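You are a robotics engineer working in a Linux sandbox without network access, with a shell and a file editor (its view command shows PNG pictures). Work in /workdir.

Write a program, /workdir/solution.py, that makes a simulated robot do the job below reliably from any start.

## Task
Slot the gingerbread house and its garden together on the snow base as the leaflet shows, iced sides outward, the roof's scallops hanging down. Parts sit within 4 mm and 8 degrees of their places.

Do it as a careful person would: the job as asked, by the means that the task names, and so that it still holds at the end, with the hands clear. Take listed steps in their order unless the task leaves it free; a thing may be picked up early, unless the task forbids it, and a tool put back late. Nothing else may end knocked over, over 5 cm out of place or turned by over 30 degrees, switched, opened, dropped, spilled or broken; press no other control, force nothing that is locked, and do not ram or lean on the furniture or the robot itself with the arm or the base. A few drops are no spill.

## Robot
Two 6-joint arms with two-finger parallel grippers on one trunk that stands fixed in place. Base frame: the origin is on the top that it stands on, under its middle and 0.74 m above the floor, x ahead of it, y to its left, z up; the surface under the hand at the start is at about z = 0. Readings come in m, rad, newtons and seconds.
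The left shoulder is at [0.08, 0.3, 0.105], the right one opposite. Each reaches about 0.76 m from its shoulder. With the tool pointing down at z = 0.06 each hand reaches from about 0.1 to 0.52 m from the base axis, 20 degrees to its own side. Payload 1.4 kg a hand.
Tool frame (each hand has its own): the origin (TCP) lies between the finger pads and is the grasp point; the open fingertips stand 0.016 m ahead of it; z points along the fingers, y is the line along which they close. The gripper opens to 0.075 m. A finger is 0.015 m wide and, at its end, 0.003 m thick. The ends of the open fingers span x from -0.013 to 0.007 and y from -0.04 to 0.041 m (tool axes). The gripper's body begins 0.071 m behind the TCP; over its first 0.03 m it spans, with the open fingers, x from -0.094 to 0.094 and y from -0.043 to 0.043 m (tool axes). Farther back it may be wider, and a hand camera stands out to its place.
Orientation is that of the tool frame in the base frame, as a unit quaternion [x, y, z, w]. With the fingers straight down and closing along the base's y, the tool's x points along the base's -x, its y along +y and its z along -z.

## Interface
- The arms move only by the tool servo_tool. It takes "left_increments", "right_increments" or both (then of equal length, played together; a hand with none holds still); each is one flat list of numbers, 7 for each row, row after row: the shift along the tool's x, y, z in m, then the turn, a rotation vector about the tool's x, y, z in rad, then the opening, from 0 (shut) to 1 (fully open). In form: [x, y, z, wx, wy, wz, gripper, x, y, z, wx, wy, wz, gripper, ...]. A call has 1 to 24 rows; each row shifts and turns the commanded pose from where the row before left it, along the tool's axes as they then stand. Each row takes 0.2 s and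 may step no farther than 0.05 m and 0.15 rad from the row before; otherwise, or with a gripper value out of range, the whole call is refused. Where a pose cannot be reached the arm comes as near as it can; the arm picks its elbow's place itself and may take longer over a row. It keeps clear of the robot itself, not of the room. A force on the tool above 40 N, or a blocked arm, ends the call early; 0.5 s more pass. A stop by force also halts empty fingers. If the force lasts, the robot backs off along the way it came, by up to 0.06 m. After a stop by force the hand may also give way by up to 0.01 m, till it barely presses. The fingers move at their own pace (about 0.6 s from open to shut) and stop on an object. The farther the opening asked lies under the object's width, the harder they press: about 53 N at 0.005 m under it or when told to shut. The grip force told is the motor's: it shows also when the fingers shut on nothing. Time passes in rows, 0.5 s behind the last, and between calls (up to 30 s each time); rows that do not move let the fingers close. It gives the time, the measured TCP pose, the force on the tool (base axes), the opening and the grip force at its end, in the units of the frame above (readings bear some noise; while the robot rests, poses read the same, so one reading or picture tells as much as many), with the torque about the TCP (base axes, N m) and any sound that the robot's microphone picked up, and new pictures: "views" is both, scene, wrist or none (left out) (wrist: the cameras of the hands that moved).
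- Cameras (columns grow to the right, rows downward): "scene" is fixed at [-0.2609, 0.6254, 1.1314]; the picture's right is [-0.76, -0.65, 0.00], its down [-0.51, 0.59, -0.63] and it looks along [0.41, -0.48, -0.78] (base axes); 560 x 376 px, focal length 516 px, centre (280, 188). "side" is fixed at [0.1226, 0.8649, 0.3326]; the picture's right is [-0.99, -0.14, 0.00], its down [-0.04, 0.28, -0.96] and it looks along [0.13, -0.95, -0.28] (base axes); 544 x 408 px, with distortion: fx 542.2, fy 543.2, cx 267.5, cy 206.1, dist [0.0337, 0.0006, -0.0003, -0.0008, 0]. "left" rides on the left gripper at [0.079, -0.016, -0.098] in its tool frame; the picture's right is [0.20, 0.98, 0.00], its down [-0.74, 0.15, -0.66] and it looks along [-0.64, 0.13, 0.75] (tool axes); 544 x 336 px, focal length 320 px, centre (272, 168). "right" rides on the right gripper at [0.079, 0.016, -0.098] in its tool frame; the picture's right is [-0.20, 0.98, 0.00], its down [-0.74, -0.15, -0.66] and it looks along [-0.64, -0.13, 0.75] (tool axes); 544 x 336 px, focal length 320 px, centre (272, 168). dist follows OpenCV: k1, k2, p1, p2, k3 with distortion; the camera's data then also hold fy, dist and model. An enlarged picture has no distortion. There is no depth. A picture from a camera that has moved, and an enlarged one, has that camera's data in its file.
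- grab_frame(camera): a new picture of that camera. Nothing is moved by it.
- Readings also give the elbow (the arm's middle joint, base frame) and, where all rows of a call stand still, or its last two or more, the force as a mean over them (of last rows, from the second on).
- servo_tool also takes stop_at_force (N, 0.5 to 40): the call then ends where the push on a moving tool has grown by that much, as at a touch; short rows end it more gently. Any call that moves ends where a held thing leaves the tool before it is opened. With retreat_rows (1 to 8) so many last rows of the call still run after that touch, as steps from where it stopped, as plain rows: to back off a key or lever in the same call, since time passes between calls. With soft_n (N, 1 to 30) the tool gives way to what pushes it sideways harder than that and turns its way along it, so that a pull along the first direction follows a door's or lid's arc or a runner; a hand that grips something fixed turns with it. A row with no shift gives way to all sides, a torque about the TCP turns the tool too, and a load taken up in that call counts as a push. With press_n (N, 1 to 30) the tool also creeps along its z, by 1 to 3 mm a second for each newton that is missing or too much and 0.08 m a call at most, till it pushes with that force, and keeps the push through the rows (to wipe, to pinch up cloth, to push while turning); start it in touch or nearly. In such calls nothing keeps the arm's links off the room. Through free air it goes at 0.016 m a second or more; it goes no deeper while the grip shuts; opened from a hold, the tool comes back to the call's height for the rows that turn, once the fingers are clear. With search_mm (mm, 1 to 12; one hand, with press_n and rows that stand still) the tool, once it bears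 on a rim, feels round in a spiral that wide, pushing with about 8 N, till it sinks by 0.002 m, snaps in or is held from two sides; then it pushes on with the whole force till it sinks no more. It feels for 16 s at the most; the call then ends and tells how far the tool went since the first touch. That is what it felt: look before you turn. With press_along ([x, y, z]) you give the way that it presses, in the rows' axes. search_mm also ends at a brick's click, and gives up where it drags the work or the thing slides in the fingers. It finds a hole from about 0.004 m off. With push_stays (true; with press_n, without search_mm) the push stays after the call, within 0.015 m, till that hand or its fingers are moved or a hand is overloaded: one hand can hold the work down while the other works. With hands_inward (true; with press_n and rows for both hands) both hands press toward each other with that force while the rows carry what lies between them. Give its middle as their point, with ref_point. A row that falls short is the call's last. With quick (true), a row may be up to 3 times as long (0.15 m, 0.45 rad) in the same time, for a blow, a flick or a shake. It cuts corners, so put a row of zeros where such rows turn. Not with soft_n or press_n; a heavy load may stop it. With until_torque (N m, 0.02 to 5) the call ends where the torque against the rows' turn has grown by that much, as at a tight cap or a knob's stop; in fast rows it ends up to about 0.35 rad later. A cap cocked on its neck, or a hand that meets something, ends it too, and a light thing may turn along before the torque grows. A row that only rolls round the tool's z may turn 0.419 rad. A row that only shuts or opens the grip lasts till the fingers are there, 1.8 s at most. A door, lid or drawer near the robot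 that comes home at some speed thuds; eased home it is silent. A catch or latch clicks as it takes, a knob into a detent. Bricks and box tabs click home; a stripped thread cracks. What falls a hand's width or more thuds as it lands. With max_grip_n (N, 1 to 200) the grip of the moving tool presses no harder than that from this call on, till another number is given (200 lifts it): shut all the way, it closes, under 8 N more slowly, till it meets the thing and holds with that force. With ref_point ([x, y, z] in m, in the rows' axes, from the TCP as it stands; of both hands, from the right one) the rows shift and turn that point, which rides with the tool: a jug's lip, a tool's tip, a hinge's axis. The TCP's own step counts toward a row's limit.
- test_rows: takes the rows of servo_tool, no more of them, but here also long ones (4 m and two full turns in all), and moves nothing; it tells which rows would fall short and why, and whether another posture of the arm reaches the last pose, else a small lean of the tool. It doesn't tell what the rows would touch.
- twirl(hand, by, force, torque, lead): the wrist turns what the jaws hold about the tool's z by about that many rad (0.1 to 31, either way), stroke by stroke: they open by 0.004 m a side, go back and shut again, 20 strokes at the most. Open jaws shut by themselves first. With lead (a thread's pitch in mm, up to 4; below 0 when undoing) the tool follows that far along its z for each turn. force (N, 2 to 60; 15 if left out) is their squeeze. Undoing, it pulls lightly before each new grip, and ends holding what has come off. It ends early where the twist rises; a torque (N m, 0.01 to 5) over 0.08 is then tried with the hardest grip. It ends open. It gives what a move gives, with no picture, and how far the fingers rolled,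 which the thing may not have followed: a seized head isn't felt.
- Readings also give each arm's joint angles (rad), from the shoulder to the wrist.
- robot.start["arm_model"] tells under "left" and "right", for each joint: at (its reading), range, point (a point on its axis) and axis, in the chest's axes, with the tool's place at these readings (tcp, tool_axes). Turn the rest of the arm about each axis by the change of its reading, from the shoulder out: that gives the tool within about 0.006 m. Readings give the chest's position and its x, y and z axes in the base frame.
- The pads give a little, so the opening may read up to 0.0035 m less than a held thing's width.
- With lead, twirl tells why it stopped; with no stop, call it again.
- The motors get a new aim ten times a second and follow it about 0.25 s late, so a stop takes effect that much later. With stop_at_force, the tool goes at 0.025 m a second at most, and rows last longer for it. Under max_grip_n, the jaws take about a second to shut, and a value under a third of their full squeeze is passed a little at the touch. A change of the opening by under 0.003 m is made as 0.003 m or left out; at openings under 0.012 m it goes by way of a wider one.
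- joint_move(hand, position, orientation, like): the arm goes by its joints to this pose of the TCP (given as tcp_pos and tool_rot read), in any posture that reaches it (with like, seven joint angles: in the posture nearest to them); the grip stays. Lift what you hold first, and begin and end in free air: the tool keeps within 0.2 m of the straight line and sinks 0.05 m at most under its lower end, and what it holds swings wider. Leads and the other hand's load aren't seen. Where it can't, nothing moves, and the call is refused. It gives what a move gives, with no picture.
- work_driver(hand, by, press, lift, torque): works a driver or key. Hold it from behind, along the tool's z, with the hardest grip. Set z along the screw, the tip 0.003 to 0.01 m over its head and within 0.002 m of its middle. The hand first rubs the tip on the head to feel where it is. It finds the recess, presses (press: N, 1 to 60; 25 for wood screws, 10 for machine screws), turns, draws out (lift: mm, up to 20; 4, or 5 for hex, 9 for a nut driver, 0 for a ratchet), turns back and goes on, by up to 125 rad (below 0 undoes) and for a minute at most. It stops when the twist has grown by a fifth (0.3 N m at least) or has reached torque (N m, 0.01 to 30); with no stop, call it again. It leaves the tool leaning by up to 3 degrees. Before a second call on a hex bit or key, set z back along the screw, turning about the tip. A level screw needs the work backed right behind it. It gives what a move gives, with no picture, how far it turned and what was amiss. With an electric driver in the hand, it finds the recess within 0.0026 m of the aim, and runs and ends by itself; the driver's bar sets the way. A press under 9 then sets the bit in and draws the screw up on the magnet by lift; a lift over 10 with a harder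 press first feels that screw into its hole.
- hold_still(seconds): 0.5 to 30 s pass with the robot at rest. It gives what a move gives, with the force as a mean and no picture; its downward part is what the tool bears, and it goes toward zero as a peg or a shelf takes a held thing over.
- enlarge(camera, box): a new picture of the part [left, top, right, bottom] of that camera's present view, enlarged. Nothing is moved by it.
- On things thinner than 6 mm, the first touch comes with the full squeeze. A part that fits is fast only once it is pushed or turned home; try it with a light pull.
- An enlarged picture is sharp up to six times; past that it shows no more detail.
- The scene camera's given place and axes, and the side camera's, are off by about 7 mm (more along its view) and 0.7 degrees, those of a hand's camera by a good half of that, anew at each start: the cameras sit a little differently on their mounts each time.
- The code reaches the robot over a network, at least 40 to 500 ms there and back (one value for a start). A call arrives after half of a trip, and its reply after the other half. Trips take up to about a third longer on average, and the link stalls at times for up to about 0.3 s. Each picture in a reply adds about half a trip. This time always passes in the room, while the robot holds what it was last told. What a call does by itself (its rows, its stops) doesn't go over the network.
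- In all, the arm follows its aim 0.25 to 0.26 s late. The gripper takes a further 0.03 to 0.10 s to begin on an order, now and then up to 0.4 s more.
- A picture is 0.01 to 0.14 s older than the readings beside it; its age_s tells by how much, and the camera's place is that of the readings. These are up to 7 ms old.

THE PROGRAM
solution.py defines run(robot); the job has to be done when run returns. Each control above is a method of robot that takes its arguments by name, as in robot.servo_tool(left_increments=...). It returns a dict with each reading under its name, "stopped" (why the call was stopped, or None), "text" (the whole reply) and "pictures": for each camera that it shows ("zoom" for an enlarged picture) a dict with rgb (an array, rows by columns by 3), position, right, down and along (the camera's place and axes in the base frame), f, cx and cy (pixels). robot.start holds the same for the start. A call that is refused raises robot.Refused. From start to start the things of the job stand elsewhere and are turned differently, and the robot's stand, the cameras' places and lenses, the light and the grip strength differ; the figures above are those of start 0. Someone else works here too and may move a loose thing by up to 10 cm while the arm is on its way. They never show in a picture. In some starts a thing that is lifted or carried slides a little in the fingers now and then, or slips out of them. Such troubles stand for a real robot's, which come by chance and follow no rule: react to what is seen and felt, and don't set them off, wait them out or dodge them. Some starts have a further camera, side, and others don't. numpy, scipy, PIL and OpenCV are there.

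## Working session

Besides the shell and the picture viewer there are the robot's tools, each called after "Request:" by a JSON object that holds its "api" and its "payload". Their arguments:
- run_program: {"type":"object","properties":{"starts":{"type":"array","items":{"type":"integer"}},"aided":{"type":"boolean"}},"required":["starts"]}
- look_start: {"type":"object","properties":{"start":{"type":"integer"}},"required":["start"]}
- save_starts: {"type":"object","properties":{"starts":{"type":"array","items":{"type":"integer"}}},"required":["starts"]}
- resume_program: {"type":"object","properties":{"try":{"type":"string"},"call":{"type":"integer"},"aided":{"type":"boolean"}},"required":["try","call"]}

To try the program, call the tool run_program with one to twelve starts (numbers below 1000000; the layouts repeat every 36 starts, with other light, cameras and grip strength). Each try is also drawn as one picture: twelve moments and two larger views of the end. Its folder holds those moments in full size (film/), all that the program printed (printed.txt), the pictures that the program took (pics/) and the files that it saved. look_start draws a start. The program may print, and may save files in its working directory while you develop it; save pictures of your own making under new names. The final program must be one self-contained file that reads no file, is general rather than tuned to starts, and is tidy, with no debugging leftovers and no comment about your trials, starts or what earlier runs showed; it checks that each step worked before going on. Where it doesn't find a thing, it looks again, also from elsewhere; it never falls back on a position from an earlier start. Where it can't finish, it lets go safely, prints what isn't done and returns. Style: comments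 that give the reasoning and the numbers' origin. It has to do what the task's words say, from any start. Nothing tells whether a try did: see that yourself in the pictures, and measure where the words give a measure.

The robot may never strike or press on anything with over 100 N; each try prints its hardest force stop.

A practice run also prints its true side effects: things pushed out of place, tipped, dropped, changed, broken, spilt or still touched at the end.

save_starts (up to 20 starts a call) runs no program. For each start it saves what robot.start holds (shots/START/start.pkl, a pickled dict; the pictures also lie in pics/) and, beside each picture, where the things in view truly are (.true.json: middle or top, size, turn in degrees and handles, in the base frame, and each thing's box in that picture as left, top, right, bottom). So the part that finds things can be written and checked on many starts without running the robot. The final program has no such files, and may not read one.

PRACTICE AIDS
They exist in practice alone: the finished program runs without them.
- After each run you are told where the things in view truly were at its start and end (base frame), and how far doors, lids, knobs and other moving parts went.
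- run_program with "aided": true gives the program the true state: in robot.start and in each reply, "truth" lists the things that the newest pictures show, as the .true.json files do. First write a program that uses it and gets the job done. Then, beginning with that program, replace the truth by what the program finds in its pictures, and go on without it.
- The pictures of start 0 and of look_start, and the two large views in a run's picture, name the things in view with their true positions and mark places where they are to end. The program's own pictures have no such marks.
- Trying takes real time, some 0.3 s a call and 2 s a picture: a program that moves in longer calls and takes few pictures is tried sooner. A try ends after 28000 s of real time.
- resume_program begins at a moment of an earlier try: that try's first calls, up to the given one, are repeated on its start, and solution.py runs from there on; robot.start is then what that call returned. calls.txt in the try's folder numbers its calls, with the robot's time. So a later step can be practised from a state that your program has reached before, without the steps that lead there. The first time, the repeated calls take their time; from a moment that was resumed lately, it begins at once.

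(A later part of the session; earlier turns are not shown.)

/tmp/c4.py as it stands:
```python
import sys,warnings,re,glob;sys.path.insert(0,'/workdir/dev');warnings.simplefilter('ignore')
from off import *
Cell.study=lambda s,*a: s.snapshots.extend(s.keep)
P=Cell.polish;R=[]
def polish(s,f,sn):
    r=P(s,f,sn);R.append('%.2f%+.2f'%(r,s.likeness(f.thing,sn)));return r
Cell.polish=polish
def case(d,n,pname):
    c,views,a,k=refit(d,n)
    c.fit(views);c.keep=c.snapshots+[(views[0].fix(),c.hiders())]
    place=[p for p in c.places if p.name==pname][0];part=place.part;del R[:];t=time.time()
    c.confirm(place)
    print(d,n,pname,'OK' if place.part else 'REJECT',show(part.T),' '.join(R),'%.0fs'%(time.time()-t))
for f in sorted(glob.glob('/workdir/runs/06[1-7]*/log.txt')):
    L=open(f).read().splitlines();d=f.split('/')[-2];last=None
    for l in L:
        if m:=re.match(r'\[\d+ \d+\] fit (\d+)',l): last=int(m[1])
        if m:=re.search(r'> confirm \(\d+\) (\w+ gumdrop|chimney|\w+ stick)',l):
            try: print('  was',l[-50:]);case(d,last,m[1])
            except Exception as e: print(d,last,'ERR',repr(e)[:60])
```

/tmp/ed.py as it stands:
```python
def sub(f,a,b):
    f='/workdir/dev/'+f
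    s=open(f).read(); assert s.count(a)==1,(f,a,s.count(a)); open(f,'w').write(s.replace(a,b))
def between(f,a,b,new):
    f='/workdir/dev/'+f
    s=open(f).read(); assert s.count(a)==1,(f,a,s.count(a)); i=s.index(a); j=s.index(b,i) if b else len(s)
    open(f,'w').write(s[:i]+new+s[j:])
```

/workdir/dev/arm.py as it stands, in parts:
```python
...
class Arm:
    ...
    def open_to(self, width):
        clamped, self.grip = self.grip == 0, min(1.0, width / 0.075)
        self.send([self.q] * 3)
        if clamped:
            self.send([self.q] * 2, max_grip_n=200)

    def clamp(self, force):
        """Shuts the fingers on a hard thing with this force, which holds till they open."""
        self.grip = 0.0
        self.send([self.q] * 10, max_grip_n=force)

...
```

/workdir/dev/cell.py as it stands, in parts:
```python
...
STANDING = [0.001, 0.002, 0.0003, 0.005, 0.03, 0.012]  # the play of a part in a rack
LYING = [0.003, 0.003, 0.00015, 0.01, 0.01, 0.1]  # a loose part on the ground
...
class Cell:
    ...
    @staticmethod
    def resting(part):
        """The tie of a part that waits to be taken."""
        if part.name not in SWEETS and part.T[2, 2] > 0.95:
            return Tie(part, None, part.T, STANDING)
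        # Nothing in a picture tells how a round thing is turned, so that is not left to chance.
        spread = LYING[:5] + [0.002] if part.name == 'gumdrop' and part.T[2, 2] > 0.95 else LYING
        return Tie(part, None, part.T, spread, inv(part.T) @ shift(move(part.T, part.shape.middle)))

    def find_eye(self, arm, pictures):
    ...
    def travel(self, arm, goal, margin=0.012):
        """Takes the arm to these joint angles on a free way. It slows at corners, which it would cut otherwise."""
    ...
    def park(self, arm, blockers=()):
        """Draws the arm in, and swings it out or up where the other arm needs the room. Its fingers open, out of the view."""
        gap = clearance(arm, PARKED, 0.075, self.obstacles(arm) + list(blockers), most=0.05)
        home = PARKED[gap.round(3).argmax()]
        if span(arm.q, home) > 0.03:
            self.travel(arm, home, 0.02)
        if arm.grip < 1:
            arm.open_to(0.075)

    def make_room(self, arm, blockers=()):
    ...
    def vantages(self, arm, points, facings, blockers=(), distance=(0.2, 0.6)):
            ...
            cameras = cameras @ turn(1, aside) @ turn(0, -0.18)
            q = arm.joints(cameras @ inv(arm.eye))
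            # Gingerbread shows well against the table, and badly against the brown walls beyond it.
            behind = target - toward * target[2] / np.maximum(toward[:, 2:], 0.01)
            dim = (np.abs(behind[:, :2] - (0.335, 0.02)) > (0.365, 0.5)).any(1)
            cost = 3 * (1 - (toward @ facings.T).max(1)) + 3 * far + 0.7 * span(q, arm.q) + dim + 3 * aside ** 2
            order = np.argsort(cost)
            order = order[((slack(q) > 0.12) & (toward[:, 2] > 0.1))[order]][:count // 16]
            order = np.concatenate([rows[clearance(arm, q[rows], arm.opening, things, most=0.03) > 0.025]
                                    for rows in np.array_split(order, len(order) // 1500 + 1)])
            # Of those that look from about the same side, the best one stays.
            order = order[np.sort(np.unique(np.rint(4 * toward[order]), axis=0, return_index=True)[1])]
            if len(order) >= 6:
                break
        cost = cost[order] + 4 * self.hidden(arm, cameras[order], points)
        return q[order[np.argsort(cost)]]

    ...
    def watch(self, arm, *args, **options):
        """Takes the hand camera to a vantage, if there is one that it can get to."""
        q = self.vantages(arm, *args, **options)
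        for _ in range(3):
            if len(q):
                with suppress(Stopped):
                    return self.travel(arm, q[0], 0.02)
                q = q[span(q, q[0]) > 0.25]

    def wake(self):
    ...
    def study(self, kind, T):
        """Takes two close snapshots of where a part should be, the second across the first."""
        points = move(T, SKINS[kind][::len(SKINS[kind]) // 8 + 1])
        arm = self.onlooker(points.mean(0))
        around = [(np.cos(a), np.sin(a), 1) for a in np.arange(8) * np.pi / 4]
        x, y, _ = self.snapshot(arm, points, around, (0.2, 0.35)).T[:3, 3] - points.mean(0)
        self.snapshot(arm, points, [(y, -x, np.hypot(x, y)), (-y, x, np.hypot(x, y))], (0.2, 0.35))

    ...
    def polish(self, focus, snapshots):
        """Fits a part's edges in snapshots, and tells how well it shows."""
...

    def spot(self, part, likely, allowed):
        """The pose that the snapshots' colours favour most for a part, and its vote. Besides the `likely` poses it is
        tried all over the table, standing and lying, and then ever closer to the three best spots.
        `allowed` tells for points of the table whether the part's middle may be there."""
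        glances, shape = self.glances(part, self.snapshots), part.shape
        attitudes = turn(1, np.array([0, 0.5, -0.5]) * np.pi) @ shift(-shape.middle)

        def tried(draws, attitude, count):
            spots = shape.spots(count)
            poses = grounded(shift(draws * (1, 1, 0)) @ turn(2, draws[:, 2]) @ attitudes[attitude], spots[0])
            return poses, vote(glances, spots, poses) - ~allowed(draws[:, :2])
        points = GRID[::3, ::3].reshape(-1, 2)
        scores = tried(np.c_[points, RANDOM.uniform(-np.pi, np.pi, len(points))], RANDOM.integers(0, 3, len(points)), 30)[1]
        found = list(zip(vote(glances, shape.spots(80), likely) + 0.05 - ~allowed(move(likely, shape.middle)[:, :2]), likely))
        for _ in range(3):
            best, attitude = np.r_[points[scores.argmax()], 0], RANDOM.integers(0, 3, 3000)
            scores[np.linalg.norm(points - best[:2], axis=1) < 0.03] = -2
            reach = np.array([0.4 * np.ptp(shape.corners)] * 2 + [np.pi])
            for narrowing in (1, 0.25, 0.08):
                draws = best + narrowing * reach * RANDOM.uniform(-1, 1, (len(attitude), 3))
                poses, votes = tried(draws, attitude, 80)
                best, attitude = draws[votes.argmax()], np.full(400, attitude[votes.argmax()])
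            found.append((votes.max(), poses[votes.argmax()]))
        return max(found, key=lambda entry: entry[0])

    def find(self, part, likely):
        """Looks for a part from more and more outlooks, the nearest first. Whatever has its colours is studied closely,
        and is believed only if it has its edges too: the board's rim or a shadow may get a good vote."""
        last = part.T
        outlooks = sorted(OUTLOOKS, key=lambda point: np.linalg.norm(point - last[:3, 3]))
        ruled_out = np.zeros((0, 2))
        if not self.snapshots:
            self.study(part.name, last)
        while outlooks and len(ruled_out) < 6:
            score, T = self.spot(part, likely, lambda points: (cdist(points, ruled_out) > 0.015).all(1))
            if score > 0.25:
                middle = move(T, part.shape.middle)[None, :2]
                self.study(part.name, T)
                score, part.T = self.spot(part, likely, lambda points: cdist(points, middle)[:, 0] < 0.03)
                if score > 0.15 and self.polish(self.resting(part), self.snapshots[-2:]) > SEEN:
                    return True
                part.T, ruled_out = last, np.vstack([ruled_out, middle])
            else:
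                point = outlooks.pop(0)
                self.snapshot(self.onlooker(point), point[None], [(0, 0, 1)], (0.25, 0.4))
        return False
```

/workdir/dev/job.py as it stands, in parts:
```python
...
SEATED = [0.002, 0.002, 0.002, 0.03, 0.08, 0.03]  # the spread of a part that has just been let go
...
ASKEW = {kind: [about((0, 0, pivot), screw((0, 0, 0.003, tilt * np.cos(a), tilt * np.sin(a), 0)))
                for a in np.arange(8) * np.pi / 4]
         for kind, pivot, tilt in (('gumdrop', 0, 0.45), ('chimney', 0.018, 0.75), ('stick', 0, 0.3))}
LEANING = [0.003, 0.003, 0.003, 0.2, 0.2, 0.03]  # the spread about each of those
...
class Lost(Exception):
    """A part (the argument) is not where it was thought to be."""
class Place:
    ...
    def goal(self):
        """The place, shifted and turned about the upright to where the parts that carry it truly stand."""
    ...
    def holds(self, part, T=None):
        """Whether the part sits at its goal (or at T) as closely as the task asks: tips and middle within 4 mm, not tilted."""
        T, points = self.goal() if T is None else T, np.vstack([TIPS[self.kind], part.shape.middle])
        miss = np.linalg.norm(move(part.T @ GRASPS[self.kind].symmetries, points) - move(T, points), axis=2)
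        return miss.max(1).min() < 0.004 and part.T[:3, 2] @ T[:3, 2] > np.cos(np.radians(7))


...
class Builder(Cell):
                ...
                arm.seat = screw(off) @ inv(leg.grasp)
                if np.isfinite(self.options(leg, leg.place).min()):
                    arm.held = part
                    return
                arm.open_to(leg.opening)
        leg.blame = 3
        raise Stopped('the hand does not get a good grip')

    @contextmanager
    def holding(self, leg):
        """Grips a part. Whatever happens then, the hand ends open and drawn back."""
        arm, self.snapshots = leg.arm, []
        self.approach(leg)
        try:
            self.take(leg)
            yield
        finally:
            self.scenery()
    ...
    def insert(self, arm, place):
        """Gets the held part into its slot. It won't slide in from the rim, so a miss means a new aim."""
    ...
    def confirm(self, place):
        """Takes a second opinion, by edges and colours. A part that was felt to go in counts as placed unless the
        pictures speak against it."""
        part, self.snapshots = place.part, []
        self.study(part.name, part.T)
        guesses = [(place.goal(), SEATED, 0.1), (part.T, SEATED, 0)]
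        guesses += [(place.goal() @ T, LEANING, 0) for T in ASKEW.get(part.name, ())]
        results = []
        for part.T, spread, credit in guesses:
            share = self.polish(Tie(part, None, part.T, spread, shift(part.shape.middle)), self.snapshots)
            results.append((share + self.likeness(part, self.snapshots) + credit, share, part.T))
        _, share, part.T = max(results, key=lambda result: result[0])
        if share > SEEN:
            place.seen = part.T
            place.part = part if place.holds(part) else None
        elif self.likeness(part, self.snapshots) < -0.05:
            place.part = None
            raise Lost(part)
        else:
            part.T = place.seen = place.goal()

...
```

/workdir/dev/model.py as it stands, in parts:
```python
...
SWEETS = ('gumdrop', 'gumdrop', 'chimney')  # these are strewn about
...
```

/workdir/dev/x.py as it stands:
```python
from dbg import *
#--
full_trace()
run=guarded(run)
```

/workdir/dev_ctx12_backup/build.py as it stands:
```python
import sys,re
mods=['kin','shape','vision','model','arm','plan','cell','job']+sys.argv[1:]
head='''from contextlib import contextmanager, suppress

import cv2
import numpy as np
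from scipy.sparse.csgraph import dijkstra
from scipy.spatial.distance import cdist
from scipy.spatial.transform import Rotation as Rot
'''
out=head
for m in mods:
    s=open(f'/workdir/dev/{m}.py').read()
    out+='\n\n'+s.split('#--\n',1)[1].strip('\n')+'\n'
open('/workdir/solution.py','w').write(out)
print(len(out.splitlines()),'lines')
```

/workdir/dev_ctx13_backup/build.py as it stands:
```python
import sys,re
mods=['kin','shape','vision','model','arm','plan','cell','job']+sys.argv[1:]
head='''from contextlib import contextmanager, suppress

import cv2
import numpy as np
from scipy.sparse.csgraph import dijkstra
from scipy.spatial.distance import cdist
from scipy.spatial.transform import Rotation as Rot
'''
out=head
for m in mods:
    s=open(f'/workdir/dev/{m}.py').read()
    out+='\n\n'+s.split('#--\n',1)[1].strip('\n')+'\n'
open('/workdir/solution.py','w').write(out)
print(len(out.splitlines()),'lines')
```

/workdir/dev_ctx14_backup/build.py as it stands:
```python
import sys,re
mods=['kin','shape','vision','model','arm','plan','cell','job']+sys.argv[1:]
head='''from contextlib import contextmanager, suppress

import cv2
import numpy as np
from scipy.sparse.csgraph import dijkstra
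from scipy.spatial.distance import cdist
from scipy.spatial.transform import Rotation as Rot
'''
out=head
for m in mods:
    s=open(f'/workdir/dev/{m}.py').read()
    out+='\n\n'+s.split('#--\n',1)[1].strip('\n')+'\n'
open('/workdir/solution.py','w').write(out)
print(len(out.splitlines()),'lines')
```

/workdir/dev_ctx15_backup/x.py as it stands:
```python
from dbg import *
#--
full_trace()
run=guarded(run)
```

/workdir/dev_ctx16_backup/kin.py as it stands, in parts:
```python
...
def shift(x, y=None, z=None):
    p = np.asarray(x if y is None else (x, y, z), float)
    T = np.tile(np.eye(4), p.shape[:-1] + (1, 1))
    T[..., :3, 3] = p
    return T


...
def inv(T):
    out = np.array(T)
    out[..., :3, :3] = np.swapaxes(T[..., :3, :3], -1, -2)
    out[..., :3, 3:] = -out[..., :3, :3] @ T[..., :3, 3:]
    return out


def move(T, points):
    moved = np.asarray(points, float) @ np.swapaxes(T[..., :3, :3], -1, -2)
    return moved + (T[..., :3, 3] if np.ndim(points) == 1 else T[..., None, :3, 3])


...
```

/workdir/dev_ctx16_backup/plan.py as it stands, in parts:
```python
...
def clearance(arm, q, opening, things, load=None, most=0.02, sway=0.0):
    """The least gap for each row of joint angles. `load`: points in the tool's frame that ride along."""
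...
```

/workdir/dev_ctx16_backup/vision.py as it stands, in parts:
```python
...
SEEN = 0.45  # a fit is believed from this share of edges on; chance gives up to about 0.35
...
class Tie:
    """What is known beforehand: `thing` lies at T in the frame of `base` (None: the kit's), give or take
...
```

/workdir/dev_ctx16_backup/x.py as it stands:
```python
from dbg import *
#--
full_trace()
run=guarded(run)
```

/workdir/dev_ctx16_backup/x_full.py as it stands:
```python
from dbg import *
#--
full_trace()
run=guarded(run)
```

```bash
cd /workdir/dev; cat > /tmp/e8.py <<'E'
import sys;sys.path.insert(0,'/tmp')
from ed import *
sub('cell.py','''    def resting(part):
        """The tie of a part that waits to be taken."""
        if part.name not in SWEETS and part.T[2, 2] > 0.95:
            return Tie(part, None, part.T, STANDING)
        # Nothing in a picture tells how a round thing is turned, so that is not left to chance.
        spread = LYING[:5] + [0.002] if part.name == 'gumdrop' and part.T[2, 2] > 0.95 else LYING
        return Tie(part, None, part.T, spread, inv(part.T) @ shift(move(part.T, part.shape.middle)))
''','''    def resting(part, T=None):
        """The tie of a part that waits to be taken, where it is thought to be or at T."""
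        T = part.T if T is None else T
        if part.name not in SWEETS and T[2, 2] > 0.95:
            return Tie(part, None, T, STANDING)
        # Nothing in a picture tells how a round thing is turned, so that is not left to chance.
        spread = LYING[:5] + [0.002] if part.name == 'gumdrop' and T[2, 2] > 0.95 else LYING
        return Tie(part, None, T, spread, inv(T) @ shift(move(T, part.shape.middle)))
''')
sub('cell.py',"clearance(arm, q[rows], arm.opening, things, most=0.03)","clearance(arm, q[rows], 0.075, things, most=0.03)")
sub('cell.py','''        """Takes the hand camera to a vantage, if there is one that it can get to."""''','''        """Takes the hand camera to a vantage, if there is one that it can get to. There the fingers open, out of the view."""''')
sub('cell.py',"""                    return self.travel(arm, q[0], 0.02)
""","""                    self.travel(arm, q[0], 0.02)
                    return arm.open_wide()
""")
sub('cell.py',"""        if arm.grip < 1:
            arm.open_to(0.075)
""","""        arm.open_wide()
""")
sub('arm.py',"""    def clamp(self""","""    def open_wide(self):
        if self.grip < 1:
            self.open_to(0.075)

    def clamp(self""")
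sub('cell.py','''    def spot(self''','''    def weigh(self, part, guesses):
        """Fits the part in the snapshots from each of these ties, and keeps what edges and colours together favour.
        The first guess is the likeliest, so it has a head start. Gives the share of edges and the likeness."""
        results = []
        for guess in guesses:
            part.T = guess.T
            share, likeness = self.polish(guess, self.snapshots), self.likeness(part, self.snapshots)
            results.append((share + likeness + 0.1 * (not results), share, likeness, part.T))
        _, share, likeness, part.T = max(results, key=lambda result: result[0])
        return share, likeness

    def spot(self''')
sub('cell.py','''        if not self.snapshots:
            self.study(part.name, last)
''','''        if not self.snapshots:
            self.study(part.name, last)
            # A part that slips out mostly drops into the slot below it. Its edges tell that better than its colours.
            if part.name not in SWEETS:
                near = likely[np.linalg.norm((likely - last)[:, :3, 3], axis=1) < 0.05]
                share, likeness = self.weigh(part, [self.resting(part, T) for T in near])
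                if share > SEEN and likeness > -0.1:
                    return True
                part.T = last
''')
between('job.py',"        guesses = [(place.goal(), SEATED, 0.1)","    @contextmanager\n    def trying",'''        guesses = [(place.goal(), SEATED), (part.T, SEATED)] + [(place.goal() @ T, LEANING) for T in ASKEW.get(part.name, ())]
        share, likeness = self.weigh(part, [Tie(part, None, T, spread, shift(part.shape.middle)) for T, spread in guesses])
        if share > SEEN:
            place.seen = part.T
            place.part = part if place.holds(part) else None
        elif likeness < -0.2:
            place.part = None
            raise Lost(part)
        else:
            part.T = place.seen = place.goal()

''')
E
python3 /tmp/e8.py; timeout 300 python3 /tmp/c4.py 2>&1 | grep -v "  was" | cut -c1-130; python3 /tmp/smoke.py 2>&1 | tail -3
```

```text
061_start14 205 back gumdrop OK [425.6  25.1 142. ] [ 0.2 -1.3  0.2] 0.86+0.47 0.86+0.49 0.45+0.30 0.50+0.36 0.42+0.32 0.55+0.41 0
061_start17 182 back gumdrop OK [429.6  25.6 141.8] [ 0.2 -1.2 -0.5] 0.81+0.43 0.11+0.21 0.44+0.26 0.45+0.43 0.42+0.41 0.33+0.38 0
061_start17 187 chimney OK [398.9  26.1 141.3] [-0.7 -0.8 -0.8] 0.76+0.42 0.77+0.42 0.31+0.33 0.78+0.42 0.72+0.42 0.78+0.42 0.71+0
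064_start0 145 right stick OK [301.3  -1.3  17.2] [ 0.2  0.2 -0. ] 0.48-0.00 0.46-0.01 0.21-0.34 0.23-0.17 0.21-0.04 0.20-0.08 0.3
064_start3 190 back gumdrop OK [428.3  25.1 141.1] [-0.   3.  -0.2] 0.59+0.49 0.21+0.22 0.25+0.16 0.42+0.34 0.53+0.34 0.52+0.39 0.
066_start42 235 chimney REJECT [399.9  13.6 140.6] [ 1.7 -1.3 11.7] 0.62+0.41 0.54+0.45 0.62+0.38 0.55+0.42 0.13+0.09 0.10+0.12 0.
066_start42 289 back gumdrop REJECT [427.8  24.8 143.7] [24.8  7.3 -1.4] 0.17+0.10 0.16+0.10 0.42+0.38 0.48+0.53 0.14+0.15 0.04+0.
066_start42 328 back gumdrop REJECT [427.1  23.3 143.1] [18.4 11.6  0.8] 0.15+0.16 0.15+0.16 0.22+0.35 0.46+0.51 0.15+0.19 0.18+0.
067_start40 244 back gumdrop REJECT [424.7  24.8 145.8] [-32.4  -1.3   0.7] 0.57+0.50 0.58+0.51 0.38+0.30 0.32+0.17 0.39+0.34 0.39
[]
```

```bash
cd /workdir/dev; cp x_full.py x.py; python3 build.py dbg x; rm -f /workdir/runs/05[0-9]_*/f*.pkl
```

```text
2467 lines
```

Request:
{"api": "run_program", "payload": {"starts": [49,50,51,54,55,39]}}

```text
start 49: the program ran to its end; ended at 2016 s after 1238 calls; force stops 0; side effects: none; picture: runs/069_start49/film.png
truly, at the start (base frame, m): gingerbread side wall middle [0.24, 0.25, 0.047], turned -90.0 degrees; gingerbread side wall middle [0.31, 0.25, 0.047], turned -90.0 degrees; gingerbread door gable middle [0.4, -0.2, 0.071], turned -90.0 degrees; gingerbread window gable middle [0.475, -0.2, 0.071], turned -90.0 degrees; gingerbread roof panel middle [0.39, 0.25, 0.045], turned -90.0 degrees; gingerbread roof panel middle [0.465, 0.25, 0.045], turned -90.0 degrees; gingerbread ridge strip middle [0.3, 0.392, 0.026], turned -90.0 degrees; gingerbread chimney middle [0.179, -0.217, 0.01], turned 176.0 degrees; gumdrop middle [0.303, -0.301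, 0.02], turned 26.0 degrees; peppermint stick middle [0.385, -0.345, 0.042], turned -90.0 degrees; gingerbread fence middle [0.24, -0.155, 0.03], turned -90.0 degrees; gumdrop middle [0.489, -0.304, 0.02], turned 13.0 degrees; peppermint stick middle [0.455, -0.345, 0.042], turned -90.0 degrees; gingerbread fence middle [0.24, -0.245, 0.03], turned -90.0 degrees; gingerbread fir tree middle [0.32, -0.155, 0.05], turned -90.0 degrees; gingerbread man middle [0.32, -0.24, 0.047], turned -90.0 degrees
truly, at the end (base frame, m): gingerbread side wall middle [0.395, -0.019, 0.052], turned 0.0 degrees; gingerbread side wall middle [0.395, 0.071, 0.052], turned -180.0 degrees; gingerbread door gable middle [0.342, 0.026, 0.086], turned -90.0 degrees; gingerbread window gable middle [0.446, 0.026, 0.086], turned 90.0 degrees; gingerbread roof panel middle [0.394, 0.067, 0.106], turned -180.0 degrees; gingerbread roof panel middle [0.394, -0.015, 0.106], turned 0.0 degrees; gingerbread ridge strip middle [0.394, 0.027, 0.14], turned -90.0 degrees; gingerbread chimney middle [0.395, 0.027, 0.159], turned -90.0 degrees; gumdrop middle [0.425, 0.027, 0.152], turned -77.0 degrees; peppermint stick middle [0.302, 0.05, 0.047], turned -15.0 degrees; gingerbread fence middle [0.237, -0.035, 0.035], turned -90.0 degrees; gumdrop middle [0.364, 0.027, 0.152], turned 69.0 degrees; peppermint stick middle [0.302, -0.001, 0.047], turned 180.0 degrees; gingerbread fence middle [0.237, 0.084, 0.035], turned -90.0 degrees; gingerbread fir tree middle [0.287, 0.096, 0.055], turned -90.0 degrees; gingerbread man middle [0.287, -0.047, 0.052], turned -90.0 degrees
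The house and its garden stand.

start 50: the program ran to its end; ended at 2389 s after 1195 calls; force stops 0; side effects: none; picture: runs/069_start50/film.png
truly, at the start (base frame, m): gingerbread side wall middle [0.24, 0.25, 0.047], turned -90.0 degrees; gingerbread side wall middle [0.31, 0.25, 0.047], turned -90.0 degrees; gingerbread door gable middle [0.4, -0.2, 0.071], turned -90.0 degrees; gingerbread window gable middle [0.475, -0.2, 0.071], turned -90.0 degrees; gingerbread roof panel middle [0.39, 0.25, 0.045], turned -90.0 degrees; gingerbread roof panel middle [0.465, 0.25, 0.045], turned -90.0 degrees; gingerbread ridge strip middle [0.3, 0.392, 0.026], turned -90.0 degrees; gingerbread chimney middle [0.177, -0.143, 0.01], turned -9.0 degrees; gumdrop middle [0.282, -0.368, 0.02], turned 0.0 degrees; peppermint stick middle [0.385, -0.345, 0.042], turned -90.0 degrees; gingerbread fence middle [0.24, -0.155, 0.03], turned -90.0 degrees; gumdrop middle [0.441, -0.404, 0.011], turned 103.0 degrees; peppermint stick middle [0.455, -0.345, 0.042], turned -90.0 degrees; gingerbread fence middle [0.24, -0.245, 0.03], turned -90.0 degrees; gingerbread fir tree middle [0.32, -0.155, 0.05], turned -90.0 degrees; gingerbread man middle [0.32, -0.24, 0.047], turned -90.0 degrees
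truly, at the end (base frame, m): gingerbread side wall middle [0.394, -0.02, 0.052], turned 0.0 degrees; gingerbread side wall middle [0.395, 0.07, 0.052], turned 180.0 degrees; gingerbread door gable middle [0.343, 0.026, 0.086], turned -91.0 degrees; gingerbread window gable middle [0.447, 0.025, 0.086], turned 90.0 degrees; gingerbread roof panel middle [0.395, 0.067, 0.106], turned 180.0 degrees; gingerbread roof panel middle [0.394, -0.015, 0.106], turned 0.0 degrees; gingerbread ridge strip middle [0.395, 0.026, 0.14], turned -91.0 degrees; gingerbread chimney middle [0.395, 0.026, 0.159], turned 179.0 degrees; gumdrop middle [0.426, 0.026, 0.152], turned -153.0 degrees; peppermint stick middle [0.302, 0.051, 0.047], turned 0.0 degrees; gingerbread fence middle [0.238, 0.084, 0.035], turned -90.0 degrees; gumdrop middle [0.363, 0.027, 0.152], turned -61.0 degrees; peppermint stick middle [0.302, -0.001, 0.047], turned -179.0 degrees; gingerbread fence middle [0.238, -0.036, 0.035], turned -90.0 degrees; gingerbread fir tree middle [0.288, 0.097, 0.055], turned -90.0 degrees; gingerbread man middle [0.288, -0.048, 0.052], turned -90.0 degrees
The house and its garden stand.

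start 51: the program ran to its end; ended at 2182 s after 1160 calls; force stops 0; side effects: none; picture: runs/069_start51/film.png
truly, at the start (base frame, m): gingerbread side wall middle [0.24, 0.25, 0.047], turned -90.0 degrees; gingerbread side wall middle [0.31, 0.25, 0.047], turned -90.0 degrees; gingerbread door gable middle [0.4, -0.2, 0.071], turned -90.0 degrees; gingerbread window gable middle [0.475, -0.2, 0.071], turned -90.0 degrees; gingerbread roof panel middle [0.39, 0.25, 0.045], turned -90.0 degrees; gingerbread roof panel middle [0.465, 0.25, 0.045], turned -90.0 degrees; gingerbread ridge strip middle [0.3, 0.392, 0.026], turned -90.0 degrees; gingerbread chimney middle [0.494, -0.345, 0.027], turned 92.0 degrees; gumdrop middle [0.439, -0.216, 0.02], turned -56.0 degrees; peppermint stick middle [0.385, -0.345, 0.042], turned -90.0 degrees; gingerbread fence middle [0.24, -0.155, 0.03], turned -90.0 degrees; gumdrop middle [0.37, -0.271, 0.02], turned 167.0 degrees; peppermint stick middle [0.455, -0.345, 0.042], turned -90.0 degrees; gingerbread fence middle [0.24, -0.245, 0.03], turned -90.0 degrees; gingerbread fir tree middle [0.32, -0.155, 0.05], turned -90.0 degrees; gingerbread man middle [0.32, -0.24, 0.047], turned -90.0 degrees
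truly, at the end (base frame, m): gingerbread side wall middle [0.394, -0.019, 0.052], turned 0.0 degrees; gingerbread side wall middle [0.396, 0.071, 0.052], turned 180.0 degrees; gingerbread door gable middle [0.342, 0.026, 0.086], turned -91.0 degrees; gingerbread window gable middle [0.447, 0.026, 0.086], turned 89.0 degrees; gingerbread roof panel middle [0.397, 0.067, 0.106], turned 180.0 degrees; gingerbread roof panel middle [0.394, -0.015, 0.106], turned 0.0 degrees; gingerbread ridge strip middle [0.395, 0.027, 0.14], turned -90.0 degrees; gingerbread chimney middle [0.395, 0.026, 0.159], turned -179.0 degrees; gumdrop middle [0.426, 0.027, 0.152], turned 20.0 degrees; peppermint stick middle [0.302, 0.051, 0.047], turned -15.0 degrees; gingerbread fence middle [0.238, 0.084, 0.035], turned -89.0 degrees; gumdrop middle [0.364, 0.027, 0.152], turned -61.0 degrees; peppermint stick middle [0.301, -0.001, 0.047], turned -180.0 degrees; gingerbread fence middle [0.238, -0.035, 0.035], turned -90.0 degrees; gingerbread fir tree middle [0.288, 0.097, 0.055], turned -90.0 degrees; gingerbread man middle [0.288, -0.047, 0.052], turned -90.0 degrees
The house and its garden stand.

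start 54: the program ran to its end; ended at 2376 s after 1312 calls; force stops 0; side effects: none; picture: runs/069_start54/film.png
truly, at the start (base frame, m): gingerbread side wall middle [0.24, 0.25, 0.047], turned -90.0 degrees; gingerbread side wall middle [0.31, 0.25, 0.047], turned -90.0 degrees; gingerbread door gable middle [0.4, -0.2, 0.071], turned -90.0 degrees; gingerbread window gable middle [0.475, -0.2, 0.071], turned -90.0 degrees; gingerbread roof panel middle [0.39, 0.25, 0.045], turned -90.0 degrees; gingerbread roof panel middle [0.465, 0.25, 0.045], turned -90.0 degrees; gingerbread ridge strip middle [0.3, 0.392, 0.026], turned -90.0 degrees; gingerbread chimney middle [0.439, -0.426, 0.01], turned -6.0 degrees; gumdrop middle [0.195, -0.351, 0.008], turned 83.0 degrees; peppermint stick middle [0.385, -0.345, 0.042], turned -90.0 degrees; gingerbread fence middle [0.24, -0.155, 0.03], turned -90.0 degrees; gumdrop middle [0.523, -0.306, 0.008], turned 101.0 degrees; peppermint stick middle [0.455, -0.345, 0.042], turned -90.0 degrees; gingerbread fence middle [0.24, -0.245, 0.03], turned -90.0 degrees; gingerbread fir tree middle [0.32, -0.155, 0.05], turned -90.0 degrees; gingerbread man middle [0.32, -0.24, 0.047], turned -90.0 degrees
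truly, at the end (base frame, m): gingerbread side wall middle [0.395, -0.019, 0.052], turned 0.0 degrees; gingerbread side wall middle [0.395, 0.071, 0.052], turned -180.0 degrees; gingerbread door gable middle [0.342, 0.026, 0.086], turned -90.0 degrees; gingerbread window gable middle [0.446, 0.026, 0.086], turned 90.0 degrees; gingerbread roof panel middle [0.394, 0.067, 0.106], turned -180.0 degrees; gingerbread roof panel middle [0.394, -0.015, 0.106], turned 0.0 degrees; gingerbread ridge strip middle [0.396, 0.026, 0.14], turned -90.0 degrees; gingerbread chimney middle [0.395, 0.027, 0.159], turned 90.0 degrees; gumdrop middle [0.364, 0.026, 0.152], turned -63.0 degrees; peppermint stick middle [0.302, 0.051, 0.047], turned -149.0 degrees; gingerbread fence middle [0.237, 0.084, 0.035], turned -90.0 degrees; gumdrop middle [0.427, 0.027, 0.151], turned -136.0 degrees; peppermint stick middle [0.302, -0.001, 0.047], turned -179.0 degrees; gingerbread fence middle [0.238, -0.036, 0.035], turned -90.0 degrees; gingerbread fir tree middle [0.287, 0.097, 0.055], turned -90.0 degrees; gingerbread man middle [0.288, -0.047, 0.052], turned -90.0 degrees
back gumdrop: the part has moved
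back gumdrop: the hand is held up
The house and its garden stand.

start 55: the program ran to its end; ended at 2732 s after 1239 calls; force stops 0; side effects: none; picture: runs/069_start55/film.png
truly, at the start (base frame, m): gingerbread side wall middle [0.24, 0.3, 0.047], turned -90.0 degrees; gingerbread side wall middle [0.31, 0.3, 0.047], turned -90.0 degrees; gingerbread door gable middle [0.4, -0.15, 0.071], turned -90.0 degrees; gingerbread window gable middle [0.475, -0.15, 0.071], turned -90.0 degrees; gingerbread roof panel middle [0.39, 0.3, 0.045], turned -90.0 degrees; gingerbread roof panel middle [0.465, 0.3, 0.045], turned -90.0 degrees; gingerbread ridge strip middle [0.3, 0.442, 0.026], turned -90.0 degrees; gingerbread chimney middle [0.256, -0.284, 0.027], turned 7.0 degrees; gumdrop middle [0.353, -0.181, 0.02], turned -108.0 degrees; peppermint stick middle [0.385, -0.295, 0.042], turned -90.0 degrees; gingerbread fence middle [0.24, -0.105, 0.03], turned -90.0 degrees; gumdrop middle [0.369, -0.104, 0.02], turned -58.0 degrees; peppermint stick middle [0.455, -0.295, 0.042], turned -90.0 degrees; gingerbread fence middle [0.24, -0.195, 0.03], turned -90.0 degrees; gingerbread fir tree middle [0.32, -0.105, 0.05], turned -90.0 degrees; gingerbread man middle [0.32, -0.19, 0.047], turned -90.0 degrees
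truly, at the end (base frame, m): gingerbread side wall middle [0.394, 0.03, 0.052], turned 0.0 degrees; gingerbread side wall middle [0.394, 0.121, 0.052], turned -180.0 degrees; gingerbread door gable middle [0.342, 0.076, 0.086], turned -90.0 degrees; gingerbread window gable middle [0.446, 0.076, 0.086], turned 90.0 degrees; gingerbread roof panel middle [0.394, 0.117, 0.106], turned 180.0 degrees; gingerbread roof panel middle [0.395, 0.035, 0.106], turned 0.0 degrees; gingerbread ridge strip middle [0.394, 0.076, 0.14], turned -90.0 degrees; gingerbread chimney middle [0.394, 0.076, 0.159], turned -90.0 degrees; gumdrop middle [0.364, 0.076, 0.152], turned 54.0 degrees; peppermint stick middle [0.302, 0.1, 0.047], turned -15.0 degrees; gingerbread fence middle [0.238, 0.135, 0.035], turned -90.0 degrees; gumdrop middle [0.425, 0.076, 0.152], turned -154.0 degrees; peppermint stick middle [0.301, 0.048, 0.047], turned 165.0 degrees; gingerbread fence middle [0.238, 0.015, 0.035], turned -90.0 degrees; gingerbread fir tree middle [0.288, 0.147, 0.055], turned -90.0 degrees; gingerbread man middle [0.288, 0.003, 0.052], turned -90.0 degrees
tree: the hand is held up
The house and its garden stand.

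start 39: the program ran to its end; ended at 2312 s after 1302 calls; force stops 0; side effects: none; picture: runs/069_start39/film.png
truly, at the start (base frame, m): gingerbread side wall middle [0.24, 0.3, 0.047], turned -90.0 degrees; gingerbread side wall middle [0.31, 0.3, 0.047], turned -90.0 degrees; gingerbread door gable middle [0.4, -0.15, 0.071], turned -90.0 degrees; gingerbread window gable middle [0.475, -0.15, 0.071], turned -90.0 degrees; gingerbread roof panel middle [0.39, 0.3, 0.045], turned -90.0 degrees; gingerbread roof panel middle [0.465, 0.3, 0.045], turned -90.0 degrees; gingerbread ridge strip middle [0.3, 0.442, 0.026], turned -90.0 degrees; gingerbread chimney middle [0.368, -0.173, 0.027], turned 64.0 degrees; gumdrop middle [0.331, -0.242, 0.02], turned 91.0 degrees; peppermint stick middle [0.385, -0.295, 0.042], turned -90.0 degrees; gingerbread fence middle [0.24, -0.105, 0.03], turned -90.0 degrees; gumdrop middle [0.295, -0.331, 0.02], turned -34.0 degrees; peppermint stick middle [0.455, -0.295, 0.042], turned -90.0 degrees; gingerbread fence middle [0.24, -0.195, 0.03], turned -90.0 degrees; gingerbread fir tree middle [0.32, -0.105, 0.05], turned -90.0 degrees; gingerbread man middle [0.32, -0.19, 0.047], turned -90.0 degrees
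truly, at the end (base frame, m): gingerbread side wall middle [0.394, 0.12, 0.052], turned -180.0 degrees; gingerbread side wall middle [0.394, 0.03, 0.052], turned 0.0 degrees; gingerbread door gable middle [0.342, 0.076, 0.086], turned -90.0 degrees; gingerbread window gable middle [0.446, 0.076, 0.086], turned 90.0 degrees; gingerbread roof panel middle [0.394, 0.117, 0.106], turned -180.0 degrees; gingerbread roof panel middle [0.394, 0.035, 0.106], turned 0.0 degrees; gingerbread ridge strip middle [0.395, 0.076, 0.14], turned -90.0 degrees; gingerbread chimney middle [0.395, 0.075, 0.159], turned 90.0 degrees; gumdrop middle [0.426, 0.075, 0.152], turned 54.0 degrees; peppermint stick middle [0.301, 0.101, 0.047], turned -21.0 degrees; gingerbread fence middle [0.238, 0.135, 0.035], turned -90.0 degrees; gumdrop middle [0.364, 0.075, 0.152], turned -51.0 degrees; peppermint stick middle [0.301, 0.048, 0.047], turned 165.0 degrees; gingerbread fence middle [0.238, 0.015, 0.035], turned -90.0 degrees; gingerbread fir tree middle [0.288, 0.147, 0.055], turned -90.0 degrees; gingerbread man middle [0.287, 0.003, 0.052], turned -90.0 degrees
back gumdrop: the gumdrop is not where it should be
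The house and its garden stand.
```

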